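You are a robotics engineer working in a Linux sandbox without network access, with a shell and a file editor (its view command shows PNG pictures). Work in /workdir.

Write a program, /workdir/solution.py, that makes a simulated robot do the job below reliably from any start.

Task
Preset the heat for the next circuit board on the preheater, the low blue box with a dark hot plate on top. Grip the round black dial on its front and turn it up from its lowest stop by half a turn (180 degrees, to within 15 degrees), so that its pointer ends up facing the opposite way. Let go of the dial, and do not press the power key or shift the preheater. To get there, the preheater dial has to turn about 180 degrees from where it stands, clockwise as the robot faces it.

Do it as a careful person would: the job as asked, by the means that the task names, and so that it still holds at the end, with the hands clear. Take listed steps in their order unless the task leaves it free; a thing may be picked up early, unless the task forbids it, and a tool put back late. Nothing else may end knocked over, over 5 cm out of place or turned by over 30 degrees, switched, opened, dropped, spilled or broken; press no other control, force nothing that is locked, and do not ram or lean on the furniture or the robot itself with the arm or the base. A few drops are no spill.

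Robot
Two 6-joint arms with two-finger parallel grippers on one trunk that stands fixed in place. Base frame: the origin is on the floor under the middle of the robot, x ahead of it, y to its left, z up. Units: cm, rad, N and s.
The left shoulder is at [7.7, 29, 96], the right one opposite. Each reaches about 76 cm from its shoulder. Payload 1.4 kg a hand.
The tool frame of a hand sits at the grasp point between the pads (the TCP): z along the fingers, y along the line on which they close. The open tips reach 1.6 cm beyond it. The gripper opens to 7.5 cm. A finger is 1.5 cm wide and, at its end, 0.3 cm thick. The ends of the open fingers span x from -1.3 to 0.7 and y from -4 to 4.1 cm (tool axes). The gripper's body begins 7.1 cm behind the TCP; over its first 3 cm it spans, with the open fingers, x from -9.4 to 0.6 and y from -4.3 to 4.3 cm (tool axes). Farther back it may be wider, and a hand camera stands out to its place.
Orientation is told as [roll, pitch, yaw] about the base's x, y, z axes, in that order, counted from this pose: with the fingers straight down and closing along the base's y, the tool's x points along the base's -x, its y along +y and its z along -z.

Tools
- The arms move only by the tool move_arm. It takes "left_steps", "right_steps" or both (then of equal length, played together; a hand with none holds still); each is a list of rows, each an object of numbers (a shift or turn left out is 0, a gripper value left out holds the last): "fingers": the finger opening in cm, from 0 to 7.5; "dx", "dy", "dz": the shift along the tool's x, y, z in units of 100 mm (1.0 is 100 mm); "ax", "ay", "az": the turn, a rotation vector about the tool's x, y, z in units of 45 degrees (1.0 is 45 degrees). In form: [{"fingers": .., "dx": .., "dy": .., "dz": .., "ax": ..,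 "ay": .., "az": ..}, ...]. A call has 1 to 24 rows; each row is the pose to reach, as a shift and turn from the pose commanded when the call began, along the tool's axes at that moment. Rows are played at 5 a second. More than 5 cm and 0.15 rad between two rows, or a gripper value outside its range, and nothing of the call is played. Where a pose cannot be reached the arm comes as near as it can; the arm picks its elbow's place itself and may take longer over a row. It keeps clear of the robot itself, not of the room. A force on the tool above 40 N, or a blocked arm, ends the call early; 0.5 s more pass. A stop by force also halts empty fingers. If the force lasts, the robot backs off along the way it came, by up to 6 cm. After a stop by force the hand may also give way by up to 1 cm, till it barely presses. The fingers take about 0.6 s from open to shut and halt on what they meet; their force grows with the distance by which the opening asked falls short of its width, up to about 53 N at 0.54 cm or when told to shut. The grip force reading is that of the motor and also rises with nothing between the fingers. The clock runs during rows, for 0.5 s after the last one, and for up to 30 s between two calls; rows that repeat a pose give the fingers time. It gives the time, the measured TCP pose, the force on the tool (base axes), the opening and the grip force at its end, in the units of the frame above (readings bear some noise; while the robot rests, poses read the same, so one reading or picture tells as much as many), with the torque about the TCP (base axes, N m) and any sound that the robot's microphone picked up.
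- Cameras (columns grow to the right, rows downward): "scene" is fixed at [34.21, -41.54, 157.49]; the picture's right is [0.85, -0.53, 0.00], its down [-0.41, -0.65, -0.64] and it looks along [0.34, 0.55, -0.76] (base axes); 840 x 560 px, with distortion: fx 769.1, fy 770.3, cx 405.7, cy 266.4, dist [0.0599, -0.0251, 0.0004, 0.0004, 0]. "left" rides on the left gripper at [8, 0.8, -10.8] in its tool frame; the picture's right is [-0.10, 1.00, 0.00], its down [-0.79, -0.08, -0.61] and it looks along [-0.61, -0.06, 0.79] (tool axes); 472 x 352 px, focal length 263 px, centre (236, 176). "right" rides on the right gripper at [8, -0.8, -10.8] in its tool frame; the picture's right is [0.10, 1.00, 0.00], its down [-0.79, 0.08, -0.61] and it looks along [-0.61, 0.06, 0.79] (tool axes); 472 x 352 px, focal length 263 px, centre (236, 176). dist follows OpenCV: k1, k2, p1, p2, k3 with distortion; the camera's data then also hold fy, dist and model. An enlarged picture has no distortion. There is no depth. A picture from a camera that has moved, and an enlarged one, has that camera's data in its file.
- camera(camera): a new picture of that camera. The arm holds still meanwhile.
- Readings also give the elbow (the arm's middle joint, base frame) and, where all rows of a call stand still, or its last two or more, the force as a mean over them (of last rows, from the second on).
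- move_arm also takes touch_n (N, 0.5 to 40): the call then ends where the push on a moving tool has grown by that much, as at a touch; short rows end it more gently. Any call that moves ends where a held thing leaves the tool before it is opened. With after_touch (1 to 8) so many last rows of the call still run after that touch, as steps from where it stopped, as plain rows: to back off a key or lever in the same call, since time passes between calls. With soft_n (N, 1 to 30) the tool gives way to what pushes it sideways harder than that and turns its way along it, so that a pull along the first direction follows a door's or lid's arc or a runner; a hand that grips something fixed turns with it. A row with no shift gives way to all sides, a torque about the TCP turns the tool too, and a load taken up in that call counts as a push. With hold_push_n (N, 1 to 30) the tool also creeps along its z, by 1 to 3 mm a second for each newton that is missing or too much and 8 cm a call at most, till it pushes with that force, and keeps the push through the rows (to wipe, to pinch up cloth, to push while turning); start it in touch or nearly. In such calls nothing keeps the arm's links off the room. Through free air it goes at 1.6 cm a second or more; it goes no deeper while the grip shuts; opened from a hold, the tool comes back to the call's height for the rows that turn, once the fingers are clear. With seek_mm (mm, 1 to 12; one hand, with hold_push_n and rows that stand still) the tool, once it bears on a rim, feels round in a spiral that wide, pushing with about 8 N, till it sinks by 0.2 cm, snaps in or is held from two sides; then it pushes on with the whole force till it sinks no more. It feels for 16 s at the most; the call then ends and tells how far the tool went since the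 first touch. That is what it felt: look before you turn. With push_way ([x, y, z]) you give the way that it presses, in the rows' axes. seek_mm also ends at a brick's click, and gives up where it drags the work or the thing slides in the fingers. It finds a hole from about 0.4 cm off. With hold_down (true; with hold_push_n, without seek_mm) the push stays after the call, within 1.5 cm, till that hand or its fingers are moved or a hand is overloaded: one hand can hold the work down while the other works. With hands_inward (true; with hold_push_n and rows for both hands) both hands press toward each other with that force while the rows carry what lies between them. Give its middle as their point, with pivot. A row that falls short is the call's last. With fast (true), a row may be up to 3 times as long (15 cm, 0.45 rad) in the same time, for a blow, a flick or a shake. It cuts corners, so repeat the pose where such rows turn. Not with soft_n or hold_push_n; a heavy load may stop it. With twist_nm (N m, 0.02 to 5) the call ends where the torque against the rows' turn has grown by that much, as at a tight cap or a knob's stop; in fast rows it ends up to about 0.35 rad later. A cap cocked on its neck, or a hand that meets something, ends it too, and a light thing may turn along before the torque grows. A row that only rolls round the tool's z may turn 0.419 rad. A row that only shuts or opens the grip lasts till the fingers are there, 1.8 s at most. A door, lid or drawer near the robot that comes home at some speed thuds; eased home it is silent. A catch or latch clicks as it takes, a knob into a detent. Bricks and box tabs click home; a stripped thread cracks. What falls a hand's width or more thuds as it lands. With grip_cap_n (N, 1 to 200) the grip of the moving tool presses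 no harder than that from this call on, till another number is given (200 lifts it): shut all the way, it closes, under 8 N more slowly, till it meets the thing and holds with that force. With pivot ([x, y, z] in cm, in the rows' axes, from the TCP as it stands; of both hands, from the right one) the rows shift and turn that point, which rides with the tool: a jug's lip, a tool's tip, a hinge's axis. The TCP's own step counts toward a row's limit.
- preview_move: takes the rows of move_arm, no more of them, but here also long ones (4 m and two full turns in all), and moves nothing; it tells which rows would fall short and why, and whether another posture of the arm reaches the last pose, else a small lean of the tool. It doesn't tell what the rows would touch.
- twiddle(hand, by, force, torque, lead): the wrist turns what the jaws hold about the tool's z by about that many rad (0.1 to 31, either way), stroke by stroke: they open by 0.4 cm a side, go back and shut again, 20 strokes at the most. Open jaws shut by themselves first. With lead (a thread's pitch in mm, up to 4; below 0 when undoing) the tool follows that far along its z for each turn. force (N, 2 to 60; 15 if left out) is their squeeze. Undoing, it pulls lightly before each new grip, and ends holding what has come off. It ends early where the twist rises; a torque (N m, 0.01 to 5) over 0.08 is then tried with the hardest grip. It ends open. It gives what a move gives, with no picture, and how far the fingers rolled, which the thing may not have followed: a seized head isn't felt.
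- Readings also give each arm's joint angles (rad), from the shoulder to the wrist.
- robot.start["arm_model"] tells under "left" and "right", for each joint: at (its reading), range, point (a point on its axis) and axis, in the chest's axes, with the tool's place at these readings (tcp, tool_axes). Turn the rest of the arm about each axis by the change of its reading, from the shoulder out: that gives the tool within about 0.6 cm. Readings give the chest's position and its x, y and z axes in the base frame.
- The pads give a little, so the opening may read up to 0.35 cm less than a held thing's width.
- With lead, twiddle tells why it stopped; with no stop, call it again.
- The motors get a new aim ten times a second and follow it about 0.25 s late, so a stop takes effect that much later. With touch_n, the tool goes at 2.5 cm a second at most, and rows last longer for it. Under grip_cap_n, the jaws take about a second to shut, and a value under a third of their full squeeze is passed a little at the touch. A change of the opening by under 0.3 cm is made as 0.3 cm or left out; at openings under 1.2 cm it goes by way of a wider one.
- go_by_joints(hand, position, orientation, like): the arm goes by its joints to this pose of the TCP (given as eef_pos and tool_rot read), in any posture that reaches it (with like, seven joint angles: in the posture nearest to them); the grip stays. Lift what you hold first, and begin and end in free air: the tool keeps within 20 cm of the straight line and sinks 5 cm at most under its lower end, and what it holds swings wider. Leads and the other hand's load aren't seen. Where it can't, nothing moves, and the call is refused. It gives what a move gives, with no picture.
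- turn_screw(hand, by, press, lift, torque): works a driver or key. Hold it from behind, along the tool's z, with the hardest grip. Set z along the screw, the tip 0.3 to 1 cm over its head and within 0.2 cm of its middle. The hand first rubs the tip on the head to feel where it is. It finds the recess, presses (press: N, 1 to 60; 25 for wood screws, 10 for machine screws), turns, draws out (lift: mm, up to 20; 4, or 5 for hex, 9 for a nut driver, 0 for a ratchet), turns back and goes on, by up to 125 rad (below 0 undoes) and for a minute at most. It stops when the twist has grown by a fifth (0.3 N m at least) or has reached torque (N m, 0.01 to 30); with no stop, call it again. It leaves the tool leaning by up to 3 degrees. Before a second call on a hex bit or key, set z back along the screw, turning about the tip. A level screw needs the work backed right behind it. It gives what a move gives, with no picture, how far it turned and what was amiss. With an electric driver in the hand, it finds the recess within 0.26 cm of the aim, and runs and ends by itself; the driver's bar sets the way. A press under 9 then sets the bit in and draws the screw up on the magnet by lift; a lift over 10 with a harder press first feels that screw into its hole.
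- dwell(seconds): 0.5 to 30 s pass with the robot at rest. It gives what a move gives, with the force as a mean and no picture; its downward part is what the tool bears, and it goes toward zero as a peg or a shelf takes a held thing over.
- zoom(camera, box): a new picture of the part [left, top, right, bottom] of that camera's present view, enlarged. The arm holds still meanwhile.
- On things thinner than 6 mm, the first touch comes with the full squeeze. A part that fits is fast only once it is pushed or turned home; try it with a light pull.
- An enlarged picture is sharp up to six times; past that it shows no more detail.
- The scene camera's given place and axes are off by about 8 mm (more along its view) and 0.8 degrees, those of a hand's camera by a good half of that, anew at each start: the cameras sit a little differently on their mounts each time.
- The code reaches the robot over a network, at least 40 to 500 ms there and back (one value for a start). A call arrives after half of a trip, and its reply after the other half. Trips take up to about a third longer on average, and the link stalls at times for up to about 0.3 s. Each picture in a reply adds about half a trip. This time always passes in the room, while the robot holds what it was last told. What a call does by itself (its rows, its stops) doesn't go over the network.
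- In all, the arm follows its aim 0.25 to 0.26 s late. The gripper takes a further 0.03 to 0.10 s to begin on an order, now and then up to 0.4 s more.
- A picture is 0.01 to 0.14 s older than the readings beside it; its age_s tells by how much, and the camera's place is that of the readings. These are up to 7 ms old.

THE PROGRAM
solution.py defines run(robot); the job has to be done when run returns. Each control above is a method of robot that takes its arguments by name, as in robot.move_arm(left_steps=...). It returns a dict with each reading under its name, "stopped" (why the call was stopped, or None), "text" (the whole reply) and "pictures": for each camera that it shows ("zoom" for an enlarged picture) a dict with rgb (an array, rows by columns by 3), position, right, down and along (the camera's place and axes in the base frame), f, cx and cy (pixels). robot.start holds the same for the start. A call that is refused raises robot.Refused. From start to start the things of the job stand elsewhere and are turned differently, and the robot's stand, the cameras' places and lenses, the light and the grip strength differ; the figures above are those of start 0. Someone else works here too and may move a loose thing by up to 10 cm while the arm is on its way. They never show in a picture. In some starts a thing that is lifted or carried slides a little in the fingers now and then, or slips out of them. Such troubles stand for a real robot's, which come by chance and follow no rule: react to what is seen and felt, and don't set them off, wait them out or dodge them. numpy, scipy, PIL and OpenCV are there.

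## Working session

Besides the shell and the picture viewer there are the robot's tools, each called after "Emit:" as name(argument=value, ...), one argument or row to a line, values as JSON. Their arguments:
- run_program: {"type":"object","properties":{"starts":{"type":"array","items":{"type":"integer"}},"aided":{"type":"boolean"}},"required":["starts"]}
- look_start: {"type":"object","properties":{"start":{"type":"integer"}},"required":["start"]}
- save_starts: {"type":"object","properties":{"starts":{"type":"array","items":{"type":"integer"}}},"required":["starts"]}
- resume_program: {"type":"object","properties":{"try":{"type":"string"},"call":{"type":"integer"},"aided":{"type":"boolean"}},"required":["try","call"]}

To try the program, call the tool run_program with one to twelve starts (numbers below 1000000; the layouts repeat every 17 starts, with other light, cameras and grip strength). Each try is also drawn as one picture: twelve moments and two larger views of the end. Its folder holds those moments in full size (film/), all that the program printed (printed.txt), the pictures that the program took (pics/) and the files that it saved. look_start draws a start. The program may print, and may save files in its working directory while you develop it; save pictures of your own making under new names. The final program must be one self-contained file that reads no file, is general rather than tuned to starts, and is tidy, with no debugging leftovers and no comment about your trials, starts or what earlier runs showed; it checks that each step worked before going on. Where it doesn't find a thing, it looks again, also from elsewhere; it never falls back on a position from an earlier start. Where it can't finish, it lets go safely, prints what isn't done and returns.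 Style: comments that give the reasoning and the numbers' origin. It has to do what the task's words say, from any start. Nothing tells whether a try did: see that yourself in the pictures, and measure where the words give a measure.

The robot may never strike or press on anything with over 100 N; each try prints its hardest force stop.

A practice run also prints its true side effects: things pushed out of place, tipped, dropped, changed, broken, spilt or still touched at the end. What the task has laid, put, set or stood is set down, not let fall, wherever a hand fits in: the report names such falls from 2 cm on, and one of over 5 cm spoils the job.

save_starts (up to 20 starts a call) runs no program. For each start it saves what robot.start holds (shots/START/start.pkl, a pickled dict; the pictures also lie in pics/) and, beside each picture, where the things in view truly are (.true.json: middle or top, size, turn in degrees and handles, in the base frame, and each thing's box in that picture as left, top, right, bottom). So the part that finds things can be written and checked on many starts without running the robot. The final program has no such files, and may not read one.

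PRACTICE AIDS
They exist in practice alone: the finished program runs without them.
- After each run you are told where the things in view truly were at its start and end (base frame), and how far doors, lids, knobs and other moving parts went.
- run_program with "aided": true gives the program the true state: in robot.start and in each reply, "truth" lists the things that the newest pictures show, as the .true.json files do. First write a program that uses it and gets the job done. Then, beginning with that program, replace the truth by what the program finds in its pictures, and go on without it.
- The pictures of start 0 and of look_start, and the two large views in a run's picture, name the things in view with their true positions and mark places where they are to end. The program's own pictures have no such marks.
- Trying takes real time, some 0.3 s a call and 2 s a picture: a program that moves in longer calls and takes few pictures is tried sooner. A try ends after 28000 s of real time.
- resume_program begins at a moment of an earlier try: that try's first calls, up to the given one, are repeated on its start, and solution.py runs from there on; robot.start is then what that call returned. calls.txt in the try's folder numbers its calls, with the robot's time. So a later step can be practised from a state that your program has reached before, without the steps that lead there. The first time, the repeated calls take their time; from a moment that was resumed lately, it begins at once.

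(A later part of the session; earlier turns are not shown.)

```bash
cd /workdir; ls; cat dev/final.py
```

```text
dev
pics
runs
shots
solution.py
start0
"""Turn the preheater's dial up by half a turn.

The dial's axis lies level and only 2.4 cm above the bench, so the hand cannot sit on that axis and
roll its wrist. It comes down at a slant instead, pinches the dial from both sides and swings round
the dial's axis, stroke by stroke. The arm's readings are off by more than the room there is beside
the dial, so the hand's camera measures fingers and preheater against each other at every step, and
the pointer, not the arm, tells how far the dial has come.

Lengths are in cm. Lean, roll and pointer are in degrees, all other angles in rad.
"""
import cv2
import numpy as np
from scipy.spatial.transform import Rotation

HALF_TURN = 180
CLOSE_ENOUGH = 5  # a third of the 15 degrees allowed; the rest is left for the error of measuring


class Trouble(Exception):
    """A step did not work out."""


# ------------------------------------------------------------------------------------ geometry

X, Y, Z = np.eye(3)


def turn(vector):
    return Rotation.from_rotvec(vector).as_matrix()


def turn_vector(matrix):
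    return Rotation.from_matrix(matrix).as_rotvec()


def level(R):
    """R with its heading kept and its tilt taken out."""
    return turn(np.arctan2(R[1, 0], R[0, 0]) * Z)


def grid(x, y, z):
    return np.stack(np.meshgrid(x, y, z), -1).reshape(-1, 3).astype(float)


class Pose:
    """A frame at p with the axes R; pose @ thing carries points or a pose out of that frame."""

    def __init__(self, p, R):
        self.p, self.R = np.asarray(p, float), np.asarray(R, float)

    def __matmul__(self, other):
        if isinstance(other, Pose):
            return Pose(self.R @ other.p + self.p, self.R @ other.R)
        return np.asarray(other) @ self.R.T + self.p

    def inverse(self):
        return Pose(-self.p @ self.R, self.R.T)

    def nudged(self, shift, spin=(0, 0, 0), about=(0, 0, 0)):
        """Shifted, and spun round its own point `about`, both along the outer axes."""
        centre, R = self @ about, turn(spin)
        return Pose(centre + R @ (self.p - centre) + shift, R @ self.R)


IDENTITY = Pose(np.zeros(3), np.eye(3))


# ------------------------------------------------------------------------------------ shapes

# The preheater (23 x 16 x 5 cm) in its own frame: the origin is on the bench under its middle, x goes
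# to the right as one faces the front, y to the back, z up. The sizes are triangulated from pictures.
FRONT, TOP, PLATE_TOP = -8.04, 4.6, 5.0
PANEL = (-11.27, 11.27), (0.84, 4.25)  # the grey front: x, z
DISPLAY = (-4.255, 1.67), (1.72, 3.34)  # x, z
LABEL = (-3.515, 3.515), (-7.46, -6.46)  # the yellow warning on the top: x, y
PLATE = (-10.54, 10.54), (-5.85, 6.99)  # x, y
KEY, KEY_RADIUS = np.array([9.0, -8.1, 2.655]), 0.747
DIAL = np.array([4.6, -8.0, 2.4])  # where the dial's axis leaves the front
DIAL_FACE = DIAL - 1.63 * Y
SKIRT_RADIUS, FACE_RADIUS = 1.15, 0.863
LABEL_MIDDLE = np.array([0, np.mean(LABEL[1]), TOP])

# A finger in the tool's frame, y counted from its inner face. The tip is the robot's stated one, the
# rest is triangulated from pictures. FLARE and RIDGE are the outlines that the hand's camera sees.
FLARE = (0.7, 0, 1.6), (-0.45, 0, 1.6), (-1.25, 0, 0.69), (-2.1, 0.03, -0.27), (-3.27, 0.12, -1.62)
RIDGE = (0.7, 0.28, 1.45), (0.7, 0.52, 0.3), (0.7, 0.72, -0.85), (0.72, 0.93, -1.6), (0.72, 1.53, -3.1)
HEEL = (0.7, 0, -4.3), (0.7, 2.1, -4.3), (-9.4, 0, -4.3), (-9.4, 2.1, -4.3), (-6.2, 0.2, -3.2)

# How the colour changes outward across an edge, as weights of red, green and blue.
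BRIGHTER, LESS_RED, MORE_BLUE, LESS_YELLOW = (1 / 3, 1 / 3, 1 / 3), (-1, 0, 0), (0, 0, 1), (-1, 0, 1)


def spoke(angle):
    """The direction on the front that lies this far clockwise from straight up."""
    return np.multiply.outer(np.sin(angle), X) + np.multiply.outer(np.cos(angle), Z)


def line(a, b, outward, change, n):
    """n samples of a straight edge, each a point, tangent, outward direction and colour change."""
    a, way = np.array(a, float), np.subtract(b, a)
    return [(a + t * way, way / np.linalg.norm(way), outward, change) for t in (np.arange(n) + 0.5) / n]


def ring(centre, radius, n):
    """n samples of a dark circle that lies parallel to the front."""
    return [(centre + radius * d, np.cross(Y, d), d, BRIGHTER) for d in spoke(np.arange(n) * 2 * np.pi / n)]


def box_edges(view, box):
    """The edges of the preheater that face this camera."""
    eye = box.inverse() @ view.pose.p
    distance = np.linalg.norm(eye - DIAL)
    facing_front, facing_top = (FRONT - eye[1]) / distance, (eye[2] - PLATE_TOP) / distance
    edges = []
    if facing_front > 0.15:
        (left, right), (low, high) = DISPLAY
        for z, x, sign in ((low, left, -1), (high, right, 1)):
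            edges += line((left, FRONT, z), (right, FRONT, z), sign * Z, BRIGHTER, 14)
            edges += line((x, FRONT, low), (x, FRONT, high), sign * X, BRIGHTER, 8)
        (left, right), (low, high) = PANEL
        for z, sign in ((low, -1), (high, 1)):
            edges += line((left, FRONT, z), (right, FRONT, z), sign * Z, LESS_RED, 36)
        edges += line((right, FRONT, low), (right, FRONT, high), X, LESS_RED, 10) + ring(KEY, KEY_RADIUS, 16)

        # The dial shows as the outline of its skirt (0.15 cm thick) and face, and hides what is behind.
        dial = ring(DIAL - 0.04 * Y, SKIRT_RADIUS, 32) + ring(DIAL - 0.15 * Y, SKIRT_RADIUS, 32)
        dial += ring(DIAL_FACE, FACE_RADIUS, 32)
        outline = cv2.convexHull(view.project(box @ [edge[0] for edge in dial]).astype(np.float32))

        def pixels_inside(edge):
            return cv2.pointPolygonTest(outline, tuple(view.project(box @ edge[0])), True)

        edges = [e for e in edges if pixels_inside(e) < -2] + [e for e in dial if pixels_inside(e) < 0.05]

    (left, right), (near, far) = PLATE
    edges += line((left, near, TOP), (right, near, TOP), -Y, MORE_BLUE, 20)
    if facing_top > 0.2:
        edges += line((left, far, PLATE_TOP), (right, far, PLATE_TOP), Y, MORE_BLUE, 20)
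        for x, sign in ((left, -1), (right, 1)):
            z = TOP if sign * eye[0] > right else PLATE_TOP  # a side in view is dark down to its foot
            edges += line((x, near, z), (x, far, z), sign * X, MORE_BLUE, 14)
        (left, right), (near, far) = LABEL
        for y, x, sign in ((near, left, -1), (far, right, 1)):
            edges += line((left, y, TOP), (right, y, TOP), sign * Y, LESS_YELLOW, 10)
            edges += line((x, near, TOP), (x, far, TOP), sign * X, LESS_YELLOW, 3)
    return Edges(edges)


def colour_spots():
    """Points on and round the preheater, with the way they face and their rough brightness and blueness."""
    span = np.linspace
    patches = [
        (grid(span(-3, 3, 8), LABEL_MIDDLE[1], TOP), Z, 0.6, -1.0),  # yellow label
        (grid(np.r_[span(-10.5, -4.5, 6), span(4.5, 10.5, 6)], (-7.3, -6.5), TOP), Z, 0.35, 0.45),  # blue top
        (grid((-11.1, 11.1), span(-5, 7, 6), TOP), Z, 0.35, 0.45),
        (grid(-11.5, span(-7, 7, 6), (1.5, 3.5)), -X, 0.2, 0.45),  # blue sides
        (grid(11.5, span(-7, 7, 6), (1.5, 3.5)), X, 0.2, 0.45),
        (grid(span(-9.8, 9.8, 8), span(-5, 6.3, 5), PLATE_TOP), Z, 0.25, 0),  # plate
        (grid(np.r_[span(-10.5, -5.2, 5), 2.4, 6.8, 7.5, 10.5], FRONT, (1.2, 2.4, 3.8)), -Y, 0.6, 0),  # panel
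        (grid(span(-3.9, 1.2, 6), FRONT, (2.0, 2.9)), -Y, 0.0, 0),  # display
        (grid((4.2, 5.0), (-8.3, -9.5), (2.0, 2.8)), -Y, 0.15, 0),  # dial
        (grid((-12.7, 12.7), span(-8, 8, 6), TOP), Z, 0.9, 0),  # the bench, seen past the top
        (grid(span(-11, 11, 8), 9.2, TOP), Z, 0.9, 0),
    ]
    spots = [(point, *looks) for points, *looks in patches for point in points]
    return [np.array(column) for column in zip(*spots)]


SPOTS, SPOT_FACING, SPOT_BRIGHTNESS, SPOT_BLUENESS = colour_spots()


def finger(points, side, opening):
    return (np.array(points) + opening / 2 * Y) * (1, side, 1)


def finger_edges(opening):
    edges = []
    for side in (-1, 1):
        for outline, outward in ((FLARE, -side * Y), (RIDGE, side * Y)):
            points = finger(outline, side, opening)
                edges += line(a, b, outward, BRIGHTER, 5)
        edges += line(*finger(((0.7, 0.05, 1.6), (0.7, 0.2, 1.6)), side, opening), Z, BRIGHTER, 4)
    return Edges(edges)


def hand_parts(opening):
    """The corners of the two fingers and of the gripper's body."""
    half = max(opening / 2 + 2.3, 4.3)
    fingers = [finger(FLARE + RIDGE + HEEL, side, opening) for side in (-1, 1)]
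    return fingers + [grid((-9.4, 0.7), (-half, half), (-4.3, -10.1))]


# ------------------------------------------------------------------------------------ seeing

class View:
    """A picture with its camera."""

    def __init__(self, picture):
        self.rgb = picture["rgb"].astype(np.float32)
        self.pose = Pose(picture["position"], np.transpose([picture[k] for k in ("right", "down", "along")]))
        self.f = np.array([picture["f"], picture.get("fy", picture["f"])])
        self.centre = np.array([picture["cx"], picture["cy"]]) - 0.5  # arrays count from a pixel's middle
        self.k = picture.get("dist", (0, 0))[:2]  # the other terms come to well under a pixel
        self.free = np.ones(self.rgb.shape[:2], np.float32)
        self.light = cv2.GaussianBlur(self.rgb.mean(2), (0, 0), 6) + 15  # contrast is judged against this

    def stretch(self, xy):
        r2 = np.minimum((xy ** 2).sum(-1, keepdims=True), 2.0)
        return 1 + self.k[0] * r2 + self.k[1] * r2 ** 2

    def project(self, points):
        d = (points - self.pose.p) @ self.pose.R
        xy = d[..., :2] / np.maximum(d[..., 2:], 1.0)
        return xy * self.stretch(xy) * self.f + self.centre

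    def ray(self, pixel):
        xy = (pixel - self.centre) / self.f
        return self.pose.R @ np.append(xy / self.stretch(xy), 1.0)

    def hide(self, parts, margin):
        """Leave out the pixels that these convex parts cover."""
        for part in parts:
            hull = cv2.convexHull(np.clip(self.project(part), -3000, 3000).astype(np.int32))
            cv2.fillConvexPoly(self.free, hull, 0)
            cv2.polylines(self.free, [hull], True, 0, 2 * margin + 1)


def sample(image, pixels):
    """The image's values between its pixels, 0 outside it."""
    flat = pixels.reshape(-1, 2).astype(np.float32)
    rows = np.resize(flat, (len(flat) // 1000 + 1, 1000, 2))  # remap takes no very long rows
    values = cv2.remap(image, rows, None, cv2.INTER_LINEAR).reshape(len(rows) * 1000, -1)
    return values[:len(flat)].reshape(pixels.shape[:-1] + image.shape[2:])


class Edges:
    """Edge samples of a rigid thing, and the means to lay them on a picture."""

    def __init__(self, edges):
        self.points, self.tangents, self.outward, self.change = (np.array(column) for column in zip(*edges))

    def in_picture(self, view, pose):
        at, ahead, out = (view.project(pose @ (self.points + 0.05 * d)) for d in (0, self.tangents, self.outward))
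        normal = (ahead - at)[:, ::-1] * (1, -1)
        normal *= np.sign((normal * (out - at)).sum(1, keepdims=True))
        return at[:, None], (normal / (np.linalg.norm(normal, axis=1, keepdims=True) + 1e-9))[:, None]

    def contrast(self, view, image, at, across):
        step = np.einsum("nmc,nc->nm", sample(image, at + across) - sample(image, at - across), self.change)
        return step / (sample(view.light, at) + 1e-3) * (sample(view.free, at) > 0.99)

    def slide(self, view, pose, reach, ranges):
        """Try all shifts up to `reach` pixels at these shares of the range; the pose with most contrast."""
        image = cv2.GaussianBlur(view.rgb, (0, 0), 1.2)
        steps = np.arange(-reach, reach + 1, 1.5)
        shifts = grid(steps, steps, 0)[:, :2]
        sight = pose @ self.points.mean(0) - view.pose.p
        best, best_score = pose, -np.inf
        for share in ranges:
            trial = pose.nudged(sight * (share - 1))
            at, normal = self.in_picture(view, trial)
            # Clipped, so that many fair edges count for more than a few strong ones.
            score = np.clip(self.contrast(view, image, at + shifts, 1.5 * normal), -0.15, 0.3).sum(0)
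            if score.max() > best_score:
                shift = shifts[score.argmax()] / view.f * share * (sight @ view.pose.R[:, 2])
                best, best_score = trial.nudged(view.pose.R[:, :2] @ shift), score.max()
        return best

    def find(self, view, image, pose, reach):
        """For each sample the strongest near edge along its normal, that normal, and a weight of 0 to 1."""
        at, normal = self.in_picture(view, pose)
        offsets = np.arange(-reach, reach + 0.1, 0.25)
        contrast = self.contrast(view, image, at + offsets[:, None] * normal, 0.75 * normal)
        inner = contrast[:, 1:-1]
        peak = inner * (inner >= np.maximum(contrast[:, :-2], contrast[:, 2:]))
        pick = (np.minimum(peak, 0.5) * np.exp(-(offsets[1:-1] / reach) ** 2)).argmax(1)
        each = np.arange(len(pick))
        a, b, c = (contrast[each, pick + i] for i in range(3))
        offset = offsets[pick + 1] + 0.125 * np.clip((a - c) / np.minimum(a - 2 * b + c, -1e-6), -1, 1)
        weight = np.clip((peak[each, pick] - 0.03) / 0.1, 0, 1)  # a step of 3 % may be mere grain
        return at[:, 0] + offset[:, None] * normal[:, 0], normal[:, 0], weight

    def fit(self, view, pose, prior, spread):
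        """Refine the pose by robust least squares, held lightly to `prior` (spread: cm, rad).

        Gives the pose, which samples lie on an edge to within a pixel, and which are in sight.
        """
        image = cv2.GaussianBlur(view.rgb, (0, 0), 0.7)
        about = self.points.mean(0)
        firmness = np.repeat(1 / np.array(spread), 3)

        def miss(trial):
            return ((view.project(trial @ self.points) - found) * normal).sum(1)

        for reach in (6, 4, 3, 2, 2):
            found, normal, weight = self.find(view, image, pose, reach)
            for _ in range(3):
                error = miss(pose)
                slope = np.transpose([miss(pose.nudged(d[:3], d[3:], about)) - error for d in 1e-4 * np.eye(6)])
                trust = np.sqrt(weight) / (1 + (3 * error / reach) ** 2)
                off = np.r_[pose @ about - prior @ about, turn_vector(pose.R @ prior.R.T)]
                system = np.vstack([slope / 1e-4 * trust[:, None], np.diag(firmness)])
                step = np.linalg.lstsq(system, -np.r_[error * trust, off * firmness], rcond=None)[0]
                pose = pose.nudged(step[:3], step[3:], about)
        seen = sample(view.free, view.project(pose @ self.points)) > 0.99
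        return pose, seen & (np.abs(miss(pose)) < 0.8) & (weight > 0.3), seen


def match_box(view, guess, reach=20):
    """The preheater's pose near a guess, or None unless its edges, the dial's among them, bear it out."""
< truncated lines 319-504 >
...ot holding:  # in free air any lag beyond the slack is sag, which the next move makes up for
            self.aim = self.joints + np.clip(self.aim - self.joints, -1.2 * SLACK, 1.2 * SLACK)

    def move(self, goal, pace=2.0):
        """Go straight to a pose by `pace` cm and 0.07 rad a row, under half of what a row may be."""
        start = self.pose
        shift, spin = goal.p - start.p, turn_vector(goal.R @ start.R.T)
        n = int(max(np.linalg.norm(shift) / pace, np.linalg.norm(spin) / 0.07)) + 1
        self.follow([start.nudged(t * shift, t * spin) for t in np.arange(1, n + 1) / n])

    def hover(self, x, y, pitch, inward):
        """Hold the open hand 8 cm above the shoulder's height, y to its own side, pitched ahead and turned in."""
        R = turn(-self.side * inward * Z) @ turn(-pitch * Y) @ FINGERS_DOWN
        self.move(Pose((x, self.side * y, 104), R))
        if self.opening < WIDE_OPEN - 0.3:
            self.set_fingers(WIDE_OPEN)

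    def park(self):
        """Wait in front of the own shoulder, out of the other arm's way."""
        self.hover(30, 33, 0.35, 0)

    def look(self):
        picture = self.robot.camera(camera=self.hand)["pictures"][self.hand]
        if self.opening > WIDE_OPEN - 0.3:
            self.find_fingers(picture)
        view = View(picture)
        view.hide([self.pose @ part for part in hand_parts(self.opening)], 3 if self.mount_share else 12)
        return view

    def find_fingers(self, picture):
        """Learn how the camera sits, from the fingers' outline; it is off by some 6 mm and under a degree.

        The dark fingers stay put from picture to picture while all else moves, so the brightest of
        all pictures, pixel by pixel, shows them against a pale ground.
        """
        self.backdrop = np.maximum(self.backdrop, picture["rgb"])
        view, edges = View(dict(picture, rgb=self.backdrop)), finger_edges(self.opening)
        rough = edges.slide(view, self.reading, 24, (0.9, 0.925, 0.95, 0.975, 1, 1.025, 1.05, 1.075, 1.1))
        pose, good, _ = edges.fit(view, rough, self.reading, (0.6, 0.012))
        if good.mean() > max(self.mount_share, 0.75):  # one finger and some chance edges would not pass
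            self.mount, self.mount_share = self.reading.inverse() @ pose, good.mean()


# ------------------------------------------------------------------------------------ the grip

# The hand leans from the dial's axis and rolls round it (0: from above, clockwise counts up). At a lean
# of 41 degrees the fingers' flared edge is parallel to the front. For each lean, these are the rolls at
# which, by the outlines above, the fingers stay 3 mm and body and camera 7 mm off bench and preheater.
ROLLS = {41: (-50, 60), 38: (-50, 50), 44: (-45, 45), 47: (-40, 40)}
LONGEST_STROKE = 50  # so four strokes do, with some to spare for slack

# The grasp point lies this far before the front and off the axis: the pads then cover the outer 1.1 cm
# of the dial and keep 0.5 cm from the front.
GRIP_OUT, GRIP_UP = 1.95, 0.85
DIAL_WIDTH = 2.0
GAP = DIAL_WIDTH + 1.2  # thrice the arm's scatter on each side, yet 2 cm short of the power key

# Stations of the hand, as cm back from the grip and up.
APPROACH = (10, 11), (8, 6), (5, 2.5)  # each is safe for the error left after a look from the one before
STAND_OFF = (2.4, 0.6)  # the fingers are a good centimetre clear of the dial's face

# Places to look from if the scene camera's view is blocked: x, y, pitch and turn inward of the hand.
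# Pitched by 0.7 rad, the camera shows the bench past the fingertips rather than behind the fingers.
LOOKOUTS = (32, 22, 0.7, 0.45), (36, 8, 0.7, 0), (34, 30, 0.7, 0), (32, 14, 0.7, 0.8)


def grip_pose(lean, roll, back=0.0, lift=0.0):
    """The hand's pose in the preheater's frame; its camera is on the low side, facing the front."""
    lean, radial = np.radians(lean), spoke(np.radians(roll))
    z, x = np.cos(lean) * Y - np.sin(lean) * radial, -np.sin(lean) * Y - np.cos(lean) * radial
    return Pose(DIAL - (GRIP_OUT + back) * Y + GRIP_UP * radial + lift * Z, np.transpose([x, np.cross(z, x), z]))


# A bearing is the preheater in terms of an arm's readings: the dial's place and a rotation vector. The
# preheater stands level, so a tilt in that rotation is the hand's own error. It has to be heeded in
# turning the hand, but not in shifting it.

def bearing_of(box, hand):
    return np.r_[hand.p + level(box.R) @ (DIAL - box.inverse() @ hand.p), turn_vector(box.R)]


def box_from(bearing, hand):
    """Where the preheater should appear to the camera of a hand at this pose."""
    R = turn(bearing[3:])
    return Pose(hand.p - R @ (DIAL + (hand.p - bearing[:3]) @ level(R)), R)


def place(bearing, pose):
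    """The reading at which the hand has this pose in the preheater's frame."""
    R = turn(bearing[3:])
    return Pose(bearing[:3] + level(R) @ (pose.p - DIAL), R @ pose.R)


def choose_sweep(arms, bearing, failed):
    """The arm, the lean and the span of rolls that give long strokes with room all round."""
    options = []
    for arm in arms:
        for lean, (first, last) in ROLLS.items():
            rolls, bend, joints = np.arange(first, last + 1, 5), [], arm.home
            for roll in rolls:
                # The margin is the 6 degrees by which the readings may be off.
                found = [arm.solve(place(bearing, grip_pose(lean, roll, *at)), joints, 0.1) for at in ((), STAND_OFF)]
                reached = all(angles is not None for angles in found)
                bend.append(min(found[0][ELBOW], 1.0) if reached else 0)
                joints = found[0] if reached else joints
            for i, low in enumerate(rolls):
                for j, high in enumerate(rolls):
                    if 10 <= high - low <= LONGEST_STROKE and min(bend[i:j + 1]) > 0:
                        # In degrees of stroke: a steep roll brings a finger near the bench, a stretched
                        # elbow is less exact, and the arm on the dial's own side has more room.
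                        merit = high - low - 0.6 * max(-low, high) + 15 * min(bend[i:j + 1]) - abs(lean - 41)
                        merit += 0.05 * arm.side * bearing[1]
                        merit -= 20 * sum(arm is other and abs((low + high) / 2 - roll) < 10 for other, roll in failed)
                        options.append((merit, arm, lean, low, high))
    for _, arm, lean, low, high in sorted(options, key=lambda option: -option[0]):
        way_in = [place(bearing, grip_pose(lean, (low + high) / 2, *at)) for at in APPROACH]
        if all(arm.solve(pose, arm.home, 0.06) is not None for pose in way_in):
            return arm, lean, low, high
    raise Trouble("the dial is out of reach")


# ------------------------------------------------------------------------------------ the job

class Job:
    def __init__(self, robot):
        self.robot = robot
        self.arms = [Arm(robot, hand) for hand in ("left", "right")]
        self.arm, self.lean = None, None  # set while an arm is at the preheater
        self.rolls, self.bearings = None, None  # the sweep's ends and middle, and the bearing at each
        self.failed = []
        self.first_pointer, self.turned = None, 0.0
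        self.squeeze = 10  # N: ample for a small knob, and the pads slide before they drag much on it

    def attempt(self):
        bearing = self.find_preheater()
        for arm in self.arms:
            arm.park()
        self.approach(bearing)
        self.turn_dial()

    def find_preheater(self):
        """A rough bearing from any camera; the arms may hide the preheater, so they move between looks."""
        def sightings():
            yield None
            for arm in self.arms:
                for lookout in LOOKOUTS[:1]:
                    arm.hover(*lookout)
                    yield arm
                    yield None
                arm.park()
            for lookout in LOOKOUTS[1:]:
                for arm in self.arms:
                    arm.hover(*lookout)
                    yield arm
                    yield None
                    arm.park()

        for arm in sightings():
            # The scene camera is tilted by about 0.8 degrees, a hand's by 2 to 6.
            if arm is None:
                box = search_box(View(self.robot.camera(camera="scene")["pictures"]["scene"]), 0.015)
            else:
                box = search_box(arm.look(), 0.06)
            if box is not None:
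                dial = box @ DIAL if arm is None else bearing_of(box, arm.pose)[:3]
                return np.r_[dial, turn_vector(level(box.R))]
        raise Trouble("the preheater is nowhere to be seen")

    def bearing(self, roll):
        """The readings' error swings round with the hand, so the bearing depends on the roll."""
        return np.array([np.interp(roll, self.rolls, column) for column in self.bearings.T])

    def goal(self, roll, station=()):
        return place(self.bearing(roll), grip_pose(self.lean, roll, *station))

    def visit(self, roll, station=(), pace=2.0, search=False):
        """Move to a station, look at the preheater from there and update the bearings."""
        arm, bearing = self.arm, self.bearing(roll)
        arm.move(self.goal(roll, station), pace)
        for _ in range(2):
            view = arm.look()
            box = match_box(view, box_from(bearing, arm.pose)) or (search_box(view, 0.06) if search else None)
            if box is not None:
                break
        else:
            raise Trouble("the preheater is not where it was")
        weights = 1 - np.abs(self.rolls - roll) / max(np.ptp(self.rolls), 1)
        self.bearings += np.outer(weights, bearing_of(box, arm.pose) - bearing)
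        return view, box

    def approach(self, bearing):
        """Come down in steps with a look at each, then go over the sweep once without touching."""
        self.arm, self.lean, low, high = choose_sweep(self.arms, bearing, self.failed)
        roll = (low + high) / 2
        self.rolls, self.bearings = np.array([roll]), np.array([bearing])
        self.arm.look()
        for station in APPROACH:
            self.visit(roll, station, search=True)
        if not self.arm.mount_share:
            raise Trouble("the fingers cannot be made out")

        # What is in reach has changed a little now that the readings' error is known.
        bearing = self.bearing(roll)
        _, self.lean, low, high = choose_sweep([self.arm], bearing, self.failed)
        self.rolls, self.bearings = np.linspace(low, high, 3), np.tile(bearing, (3, 1))
        self.arm.set_fingers(GAP)
        for roll in self.rolls[1], high, low:
            view, box = self.visit(roll, STAND_OFF)
        self.read_dial(view, box)

    def read_dial(self, view, box):
        """Measure how far the dial has come, in a picture of its face enlarged four times."""
        size = np.array(view.rgb.shape[1::-1])
        corner = np.clip(view.project(box @ DIAL_FACE) - size / 8, 0, size * 3 / 4).astype(int)
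        reply = self.robot.zoom(camera=self.arm.hand, box=np.r_[corner, corner + size // 4].tolist())
        pointer = pointer_angle(View(reply["pictures"]["zoom"]), box)
        if self.first_pointer is None:
            self.first_pointer = pointer
        self.turned = (pointer - self.first_pointer + 60) % 360 - 60  # the dial's whole travel is 240 degrees

    def turn_dial(self):
        low, _, high = self.rolls
        roll, place_at_first = low, self.bearings[0, :3].copy()
        for _ in range(30):  # the shortest sweep takes 18 strokes
            before, rest = self.turned, HALF_TURN - self.turned
            if abs(rest) <= CLOSE_ENOUGH:
                return
            step = rest / np.ceil(abs(rest) / (high - low))  # even strokes leave no scrap for the last
            start = low if step > 0 else high
            if roll != start:
                self.visit(start, STAND_OFF)
            if np.linalg.norm(self.bearings[0, :3] - place_at_first) > 1.5:  # far more than the joints' play
                raise Trouble("the preheater has moved")
            roll = start + step
            self.stroke(start, roll)
            self.read_dial(*self.visit(roll, STAND_OFF, pace=0.8))
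            if abs(step) > 9 and (self.turned - before) / step < 0.3:
                if self.squeeze >= 30:
                    raise Trouble("the dial does not follow the fingers")
                self.squeeze += 10
        raise Trouble("the dial does not come to its mark")

    def stroke(self, start, end):
        """From the stand-off: go round the dial, pinch it, roll from start to end and open again."""
        arm, wanted = self.arm, grip_pose(self.lean, start).p
        for allowed in (0.45, 0.55, 0.7):  # the pads overlap the dial by 0.8 cm at the least
            _, box = self.visit(start, pace=0.5)
            if np.linalg.norm(box.inverse() @ arm.pose.p - wanted) < allowed:
                break
        else:
            raise Trouble("the fingers do not come to the dial")
        arm.set_fingers(0, grip_cap_n=self.squeeze)
        if abs(arm.opening - DIAL_WIDTH) > 0.5:  # the pads may give by 0.35 cm
            raise Trouble("the fingers have missed the dial")
        rolls = np.linspace(start, end, int(abs(end - start) / 3) + 2)[1:]  # 15 degrees a second at most
        arm.follow([self.goal(roll) for roll in rolls], holding=True)
        arm.set_fingers(GAP)
        if arm.opening < GAP - 0.4:
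            raise Trouble("the fingers do not open")

    def withdraw(self):
        """Let go, draw straight back off the dial and rise, as far as the first station of the approach."""
        arm = self.arm
        if arm is None:
            return
        if arm.opening < GAP - 0.4:
            arm.set_fingers(GAP)
        bearing = self.bearings.mean(0)
        _, inward, up = level(turn(bearing[3:])).T
        for back, lift in (STAND_OFF, APPROACH[0]):
            offset = arm.pose.p - bearing[:3]
            shift = -inward * max(0, GRIP_OUT + back + offset @ inward) + up * max(0, lift - offset @ up)
            if np.linalg.norm(shift) > 1:
                arm.move(arm.pose.nudged(shift), pace=1.0)
        self.arm = None


def run(robot):
    job = Job(robot)
    for _ in range(4):
        try:
            job.attempt()
            trouble = None
        except (Trouble, robot.Refused) as error:
            trouble = error
            if job.arm is not None:
                job.failed.append((job.arm, job.rolls.mean()))
        try:
            job.withdraw()
        except (Trouble, robot.Refused) as error:
            print(f"Not done: the dial is at {job.turned:.0f} degrees and the hand may not be clear, as {error}.")
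            return
        if trouble is None:
            print(f"Done: the dial is turned up by {job.turned:.0f} degrees and the hands are clear.")
            return
        print(f"Let go, as {trouble}.")
    print(f"Not done: the dial was last seen turned by {job.turned:.0f} of {HALF_TURN} degrees.")
```

```bash
cd /workdir; sed -n 315,510p dev/final.py
```

```text
        edges = box_edges(view, rough)
        box, good, seen = edges.fit(view, rough, guess, (2, 0.04))
        on_dial = np.linalg.norm((edges.points - DIAL)[:, ::2], axis=1) < SKIRT_RADIUS + 0.01
        share = good.sum() / max(seen.sum(), 100)
        if share > best_share and (good & on_dial).sum() >= 0.4 * (seen & on_dial).sum():
            best, best_share = box, share
        if best_share > 0.85:
            break
    return best


def likeness(view, colours, labels, turns):
    """For many poses (label's middle, axes): how the picture's colours correlate with the preheater's."""
    points = labels[:, None] + (SPOTS - LABEL_MIDDLE) @ turns.transpose(0, 2, 1)
    sight = view.pose.p - points
    facing = (sight * (SPOT_FACING @ turns.transpose(0, 2, 1))).sum(-1) / np.linalg.norm(sight, axis=-1)
    brightness, blueness, free = np.moveaxis(sample(colours, view.project(points)), -1, 0)
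    weight = np.clip(3 * facing, 0, 1)
    in_sight = (weight * free).sum(1) / (weight.sum(1) + 1e-6)
    weight = weight * free / ((weight * free).sum(1, keepdims=True) + 1e-6)
    score = 0
    for seen, wanted in ((brightness, SPOT_BRIGHTNESS), (blueness, SPOT_BLUENESS)):
        a, b = seen - (weight * seen).sum(1, keepdims=True), wanted - (weight @ wanted)[:, None]
        ab, aa, bb = ((weight * product).sum(1) for product in (a * b, a * a, b * b))
        score = score + 0.5 * ab / np.sqrt((aa + 1e-3) * (bb + 1e-3))
    return score * np.minimum(1, in_sight / 0.6)


def search_box(view, tilt):
    """Find the preheater anywhere in a picture whose camera may be tilted by `tilt`; None if it isn't there.

    Each yellow patch near blue may be the label. Round it, all headings and heights are tried for
    their colours; the best is narrowed down by resampling and then has to pass the test of its edges.
    """
    rgb = cv2.GaussianBlur(view.rgb, (0, 0), 0.8)
    grey = rgb.mean(2)
    white = rgb[grey >= np.percentile(grey, 75)].mean(0) + 1  # the pale bench gives the colour cast
    r, g, b = np.moveaxis(rgb / white, -1, 0)
    blueness = (b - r) / (b + r + 0.15)
    colours = np.dstack([np.minimum((r + g + b) / 3, 1) ** 0.7, np.clip(blueness, -0.6, 0.3), view.free])
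    yellow = ((np.minimum(r, g) - b) / (r + b + 0.15) > 0.17) & (g > 0.65 * r) & (view.free > 0)
    count, marks = cv2.connectedComponents(cv2.dilate(yellow.astype(np.uint8), np.ones((5, 5))))
    blue_nearby = cv2.blur((blueness > 0.08).astype(np.float32), (15, 15))
    patches = [np.argwhere(yellow & (marks == i)) for i in range(1, count)]
    patches = sorted((p for p in patches if len(p) >= 4), key=lambda p: -blue_nearby[tuple(p.T)].sum())

    # Any height of a work top; a partly hidden label has its middle off to one side.
    height, heading, aside = grid(np.arange(60, 112, 3), np.radians(np.arange(0, 360, 8)), (-2, 0, 2)).T
    upright = turn(np.outer(heading, Z))
    random = np.random.default_rng(0)
    for patch in patches[:6]:
        ray = view.ray(patch.mean(0)[::-1])
        depth = (height - view.pose.p[2]) / min(ray[2], -1e-3)
        labels = view.pose.p + np.outer(depth, ray) + aside[:, None] * upright[:, :, 0]
        score = likeness(view, colours, labels, upright) * (depth > 10)
        if score.max() < 0.25:
            continue
        label, R = labels[score.argmax()], upright[score.argmax()]
        # Shift, share of the range and turn, each spread over about half a step of the coarse search.
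        mean, spread = np.zeros(7), np.diag(np.square([0.4, 0.4, 0.4, 0.04, tilt, tilt, 0.07]))
        for _ in range(12):
            d = random.multivariate_normal(mean, spread, 200)
            labels, turns = label + d[:, :3] + np.outer(d[:, 3], label - view.pose.p), turn(d[:, 4:]) @ R
            cost = 0.005 * (d[:, 4:6] ** 2).sum(1) / tilt ** 2 - likeness(view, colours, labels, turns)
            best = np.argsort(cost)[:25]
            mean, spread = d[best].mean(0), 0.4 * spread + np.cov(d[best].T)
        box = match_box(view, Pose(labels[best[0]] - turns[best[0]] @ LABEL_MIDDLE, turns[best[0]]), 6)
        if box is not None:
            return box
    return None


def pointer_angle(view, box):
    """Where the white bar on the dial's face points, clockwise from straight up."""
    def brightness(offsets):
        return sample(view.rgb.mean(2), view.project(box @ (DIAL_FACE + offsets)))

    radii = np.linspace(0.3, 0.68, 20)  # the bar runs from 0.2 to 0.8 cm; farther out the flutes glint
    angles = np.radians(np.arange(0, 360, 2))
    around = brightness(radii[:, None, None] * spoke(angles)).mean(0)
    rough, white, black = angles[around.argmax()], around.max(), np.median(around)
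    # Half a millimetre off the middle would skew that by 5 degrees, so take the bar's own direction.
    across = np.linspace(-0.22, 0.22, 45)
    strip = brightness(radii[:, None, None] * spoke(rough) + across[:, None] * spoke(rough + np.pi / 2))
    bar = np.maximum(strip - (white + black) / 2, 0)
    slope = np.polyfit(radii, bar @ across / (bar.sum(1) + 1e-6), 1)[0]
    if white < 1.5 * black or not bar.any(1).all() or abs(slope) > 0.3:
        raise Trouble("the dial's pointer cannot be made out")
    return np.degrees(rough + np.arctan(slope))


# ------------------------------------------------------------------------------------ moving

FINGERS_DOWN = np.diag([-1.0, 1.0, -1.0])  # the tool's axes at zero roll, pitch and yaw
JOINTS = [0, 1, 3, 4, 5, 6]  # the third of the seven angles belongs to no joint
ELBOW = 2
SLACK = np.array([4, 15, 10, 9, 6, 7]) * 1e-3  # how far friction keeps each joint behind its aim, measured
WIDE_OPEN = 7.5


class Arm:
    """One arm with its camera. Its poses are those of the fingers as that camera sees them."""

    def __init__(self, robot, hand):
        self.robot, self.hand, self.side = robot, hand, 1 if hand == "left" else -1
        model = robot.start["arm_model"][hand]
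        chest = Pose(robot.start["chest position"], np.transpose(robot.start["chest axes"]))
        self.home, self.limits = np.array(model["at"])[JOINTS], np.array(model["range"])[JOINTS]
        self.points = chest @ np.array(model["point"])[JOINTS]
        axes = np.array(model["axis"])[JOINTS] @ chest.R.T
        self.axes = axes / np.linalg.norm(axes, axis=1, keepdims=True)
        self.tool = Pose(chest @ model["tcp"], turn(turn_vector(chest.R @ np.transpose(model["tool_axes"]))))
        self.mount, self.mount_share, self.backdrop = IDENTITY, 0, 0
        self.read(robot.start)
        self.aim = self.joints

    def read(self, reply):
        self.joints = np.array(reply[f"{self.hand}_joint angles"])[JOINTS]
        self.opening = reply[f"{self.hand}_gripper_width"]
        R = Rotation.from_euler("xyz", reply[f"{self.hand}_tool_rot"]).as_matrix() @ FINGERS_DOWN
        self.reading = Pose(reply[f"{self.hand}_eef_pos"], R)

    @property
    def pose(self):
        return self.reading @ self.mount

    def forward(self, joints):
        """The tool's pose and its change with each joint; a rad of turn counts as 20 cm, the hand's length."""
        link, points, axes = IDENTITY, [], []
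        for point, axis, R in zip(self.points, self.axes, turn(self.axes * (joints - self.home)[:, None])):
            points.append(link @ point)
            axes.append(link.R @ axis)
            link = link @ Pose(point - R @ point, R)
        tool = link @ self.tool
        return tool, np.vstack([np.cross(axes, tool.p - points).T, 20 * np.transpose(axes)])

    def solve(self, pose, joints, margin=0.03):
        """Joint angles for a pose, `margin` inside their limits (thrice that for the elbow), or None."""
        goal = pose @ self.mount.inverse()
        low, high = self.limits[:, 0] + margin, self.limits[:, 1] - margin
        low[ELBOW] += 2 * margin
        for _ in range(40):
            tool, slope = self.forward(joints)
            miss = np.r_[goal.p - tool.p, 20 * turn_vector(goal.R @ tool.R.T)]
            if np.linalg.norm(miss) < 0.005:
                return joints
            step = slope.T @ np.linalg.solve(slope @ slope.T + 0.1 * np.eye(6), miss)
            joints = np.clip(joints + step / max(1, np.abs(step).max() / 0.35), low, high)
        return None

    def send(self, rows, **options):
        reply = self.robot.move_arm(**{f"{self.hand}_steps": rows}, **options)
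        self.read(reply)
        if reply["stopped"]:
            self.aim = self.joints
            raise Trouble(f"the {self.hand} arm was stopped ({reply['stopped']})")

    def set_fingers(self, opening, **options):
        self.send([{"fingers": opening}] * 2, **options)

    def follow(self, poses, holding=False):
        """Go through the poses, a row each, aiming each joint ahead by its slack in the way that it moves."""
        aims, joints, last, lead = [], self.joints, self.joints, self.aim - self.joints
        for pose in poses:
            joints = self.solve(pose, joints)
            if joints is None:
                raise Trouble(f"the way is out of the {self.hand} arm's reach")
            moving = np.abs(joints - last) > 0.0015  # more than the readings' rounding
            lead, last = np.where(moving, np.sign(joints - last) * SLACK, lead), np.where(moving, joints, last)
            aims.append(joints + lead)
        while aims:  # a call has 24 rows, and two of them let the arm come to rest before a picture
            origin, rows = self.forward(self.aim)[0].inverse(), []
            for aim in aims[:22]:
                step = origin @ self.forward(aim)[0]
                values = np.r_[step.p / 10, turn_vector(step.R) / (np.pi / 4)].tolist()
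                rows.append(dict(zip(("dx", "dy", "dz", "ax", "ay", "az"), values)))
            self.aim, aims = aim, aims[22:]
            self.send(rows + 2 * rows[-1:])
        miss = poses[-1].inverse() @ self.pose
        if np.linalg.norm(miss.p) > 2 or np.linalg.norm(turn_vector(miss.R)) > 0.1:  # twice the joints' give
            self.aim = self.joints
            raise Trouble(f"the {self.hand} arm fell short")
        if not holding:  # in free air any lag beyond the slack is sag, which the next move makes up for
            self.aim = self.joints + np.clip(self.aim - self.joints, -1.2 * SLACK, 1.2 * SLACK)

    def move(self, goal, pace=2.0):
        """Go straight to a pose by `pace` cm and 0.07 rad a row, under half of what a row may be."""
        start = self.pose
        shift, spin = goal.p - start.p, turn_vector(goal.R @ start.R.T)
        n = int(max(np.linalg.norm(shift) / pace, np.linalg.norm(spin) / 0.07)) + 1
        self.follow([start.nudged(t * shift, t * spin) for t in np.arange(1, n + 1) / n])

    def hover(self, x, y, pitch, inward):
        """Hold the open hand 8 cm above the shoulder's height, y to its own side, pitched ahead and turned in."""
        R = turn(-self.side * inward * Z) @ turn(-pitch * Y) @ FINGERS_DOWN
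        self.move(Pose((x, self.side * y, 104), R))
```

```bash
cd /workdir; cat dev/util.py; cat dev/t_final1.py; ls dev runs; nproc
```

```text
import json,pickle,numpy as np,cv2
from scipy.spatial.transform import Rotation as Rot
def loadpic(path):
    c=json.load(open(path+'.json'))
    c={k:(np.array(v) if isinstance(v,list) else v) for k,v in c.items()}
    c['rgb']=cv2.imread(path+'.png')[...,::-1].copy()
    return c
def Rc(p): return np.array([p['right'],p['down'],p['along']]).T
def proj(p,P):
    d=(np.asarray(P,float)-p['position'])@Rc(p)
    x=d[...,0]/d[...,2];y=d[...,1]/d[...,2]
    if 'dist' in p:
        k1,k2,p1,p2,k3=p['dist'];r2=x*x+y*y;k=1+k1*r2+k2*r2*r2+k3*r2**3
        x,y=x*k+2*p1*x*y+p2*(r2+2*x*x),y*k+p1*(r2+2*y*y)+2*p2*x*y
    return np.stack([p['cx']+p['f']*x,p['cy']+p.get('fy',p['f'])*y],-1)
def ray(p,uv):
    uv=np.asarray(uv,float)
    return np.stack([(uv[...,0]-p['cx'])/p['f'],(uv[...,1]-p['cy'])/p['f'],np.ones(uv.shape[:-1])],-1)@Rc(p).T
def onplane(p,uv,P0,n):
    r=ray(p,uv);t=((np.array(P0)-p['position'])@n)/(r@n)
    return p['position']+r*t[...,None]
def start(s): return pickle.load(open(f'/workdir/shots/{s}/start.pkl','rb'))
def truth(s):
    T={}
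    for c in ['scene','left','right']:
        for t in json.load(open(f'/workdir/shots/{s}/pics/000_{c}.true.json'))['things']: T[t['name']]=t
    return T
from final import *
from util import start,truth,loadpic
import glob,time,pickle
np.set_printoptions(precision=2,suppress=True,linewidth=220)
def T_of(s):
    b=truth(s)['board preheater'];return Pose(np.array(b['centre'])-2.5*Z,turn(np.radians(b['yaw'])*Z))
S=sorted(int(p.split('/')[-1]) for p in glob.glob('../shots/*'))
errs=[]
def rep(tag,B,T):
    if B is None: print(tag,'none');return
    e=np.r_[B@DIAL-T@DIAL,np.degrees(turn_vector(B.R@T.R.T))];errs.append(e)
    if np.linalg.norm(e[:3])>3 or np.linalg.norm(e[3:])>3: print(tag,e)
t=time.time()
for s in S: rep(s,search_box(View(start(s)['pictures']['scene']),0.015),T_of(s))
print(len(S),(time.time()-t)/len(S))
for d in sorted(glob.glob('../runs/01[0-2]*')):
    s=int(d.split('start')[1]);f=sorted(glob.glob(d+'/pics/*scene.png'))[-1][:-4]
    rep(d,search_box(View(loadpic(f)),0.015),T_of(s))
errs=np.array(errs);print(errs.mean(0),errs.std(0),np.abs(errs).max(0))
true={1:185,4:179.7,5:178.4,7:178.9,9:182.4,10:181.8,14:179.8,15:181.4,16:179.9,19:174.1}
for s,v in true.items():
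    a=[pointer_angle(View(pic),Pose(p,R)) for pic,p,R in pickle.load(open(f'../runs/012_start{s}/log.pkl','rb'))['zooms']]
    print(s,np.array(a),'err %.1f'%((a[1]-a[0])%360-v))
dev:
an1.py
an2.py
an3.py
an4.py
an5.py
an6.py
ba.pkl
ba.py
ba2.py
base.py
base2.py
final.py
hand_fits.pkl
job1.py
job1b.py
kin.py
obs.pkl
plan0.py
sheet.py
t_final1.py
t_fing.py
t_hand.py
t_ptr0.py
t_scene.py
util.py
vis.py

runs:
002_start13
004_start13
005_start13
005_start15
005_start33
005_start4
006_start13
006_start15
006_start33
006_start4
007_start0
007_start15
008_start15
008_start3
009_start20
009_start3
010_start33
011_start0
011_start11
011_start13
011_start2
011_start3
011_start8
012_start1
012_start10
012_start12
012_start14
012_start15
012_start16
012_start19
012_start4
012_start5
012_start6
012_start7
012_start9
2
```

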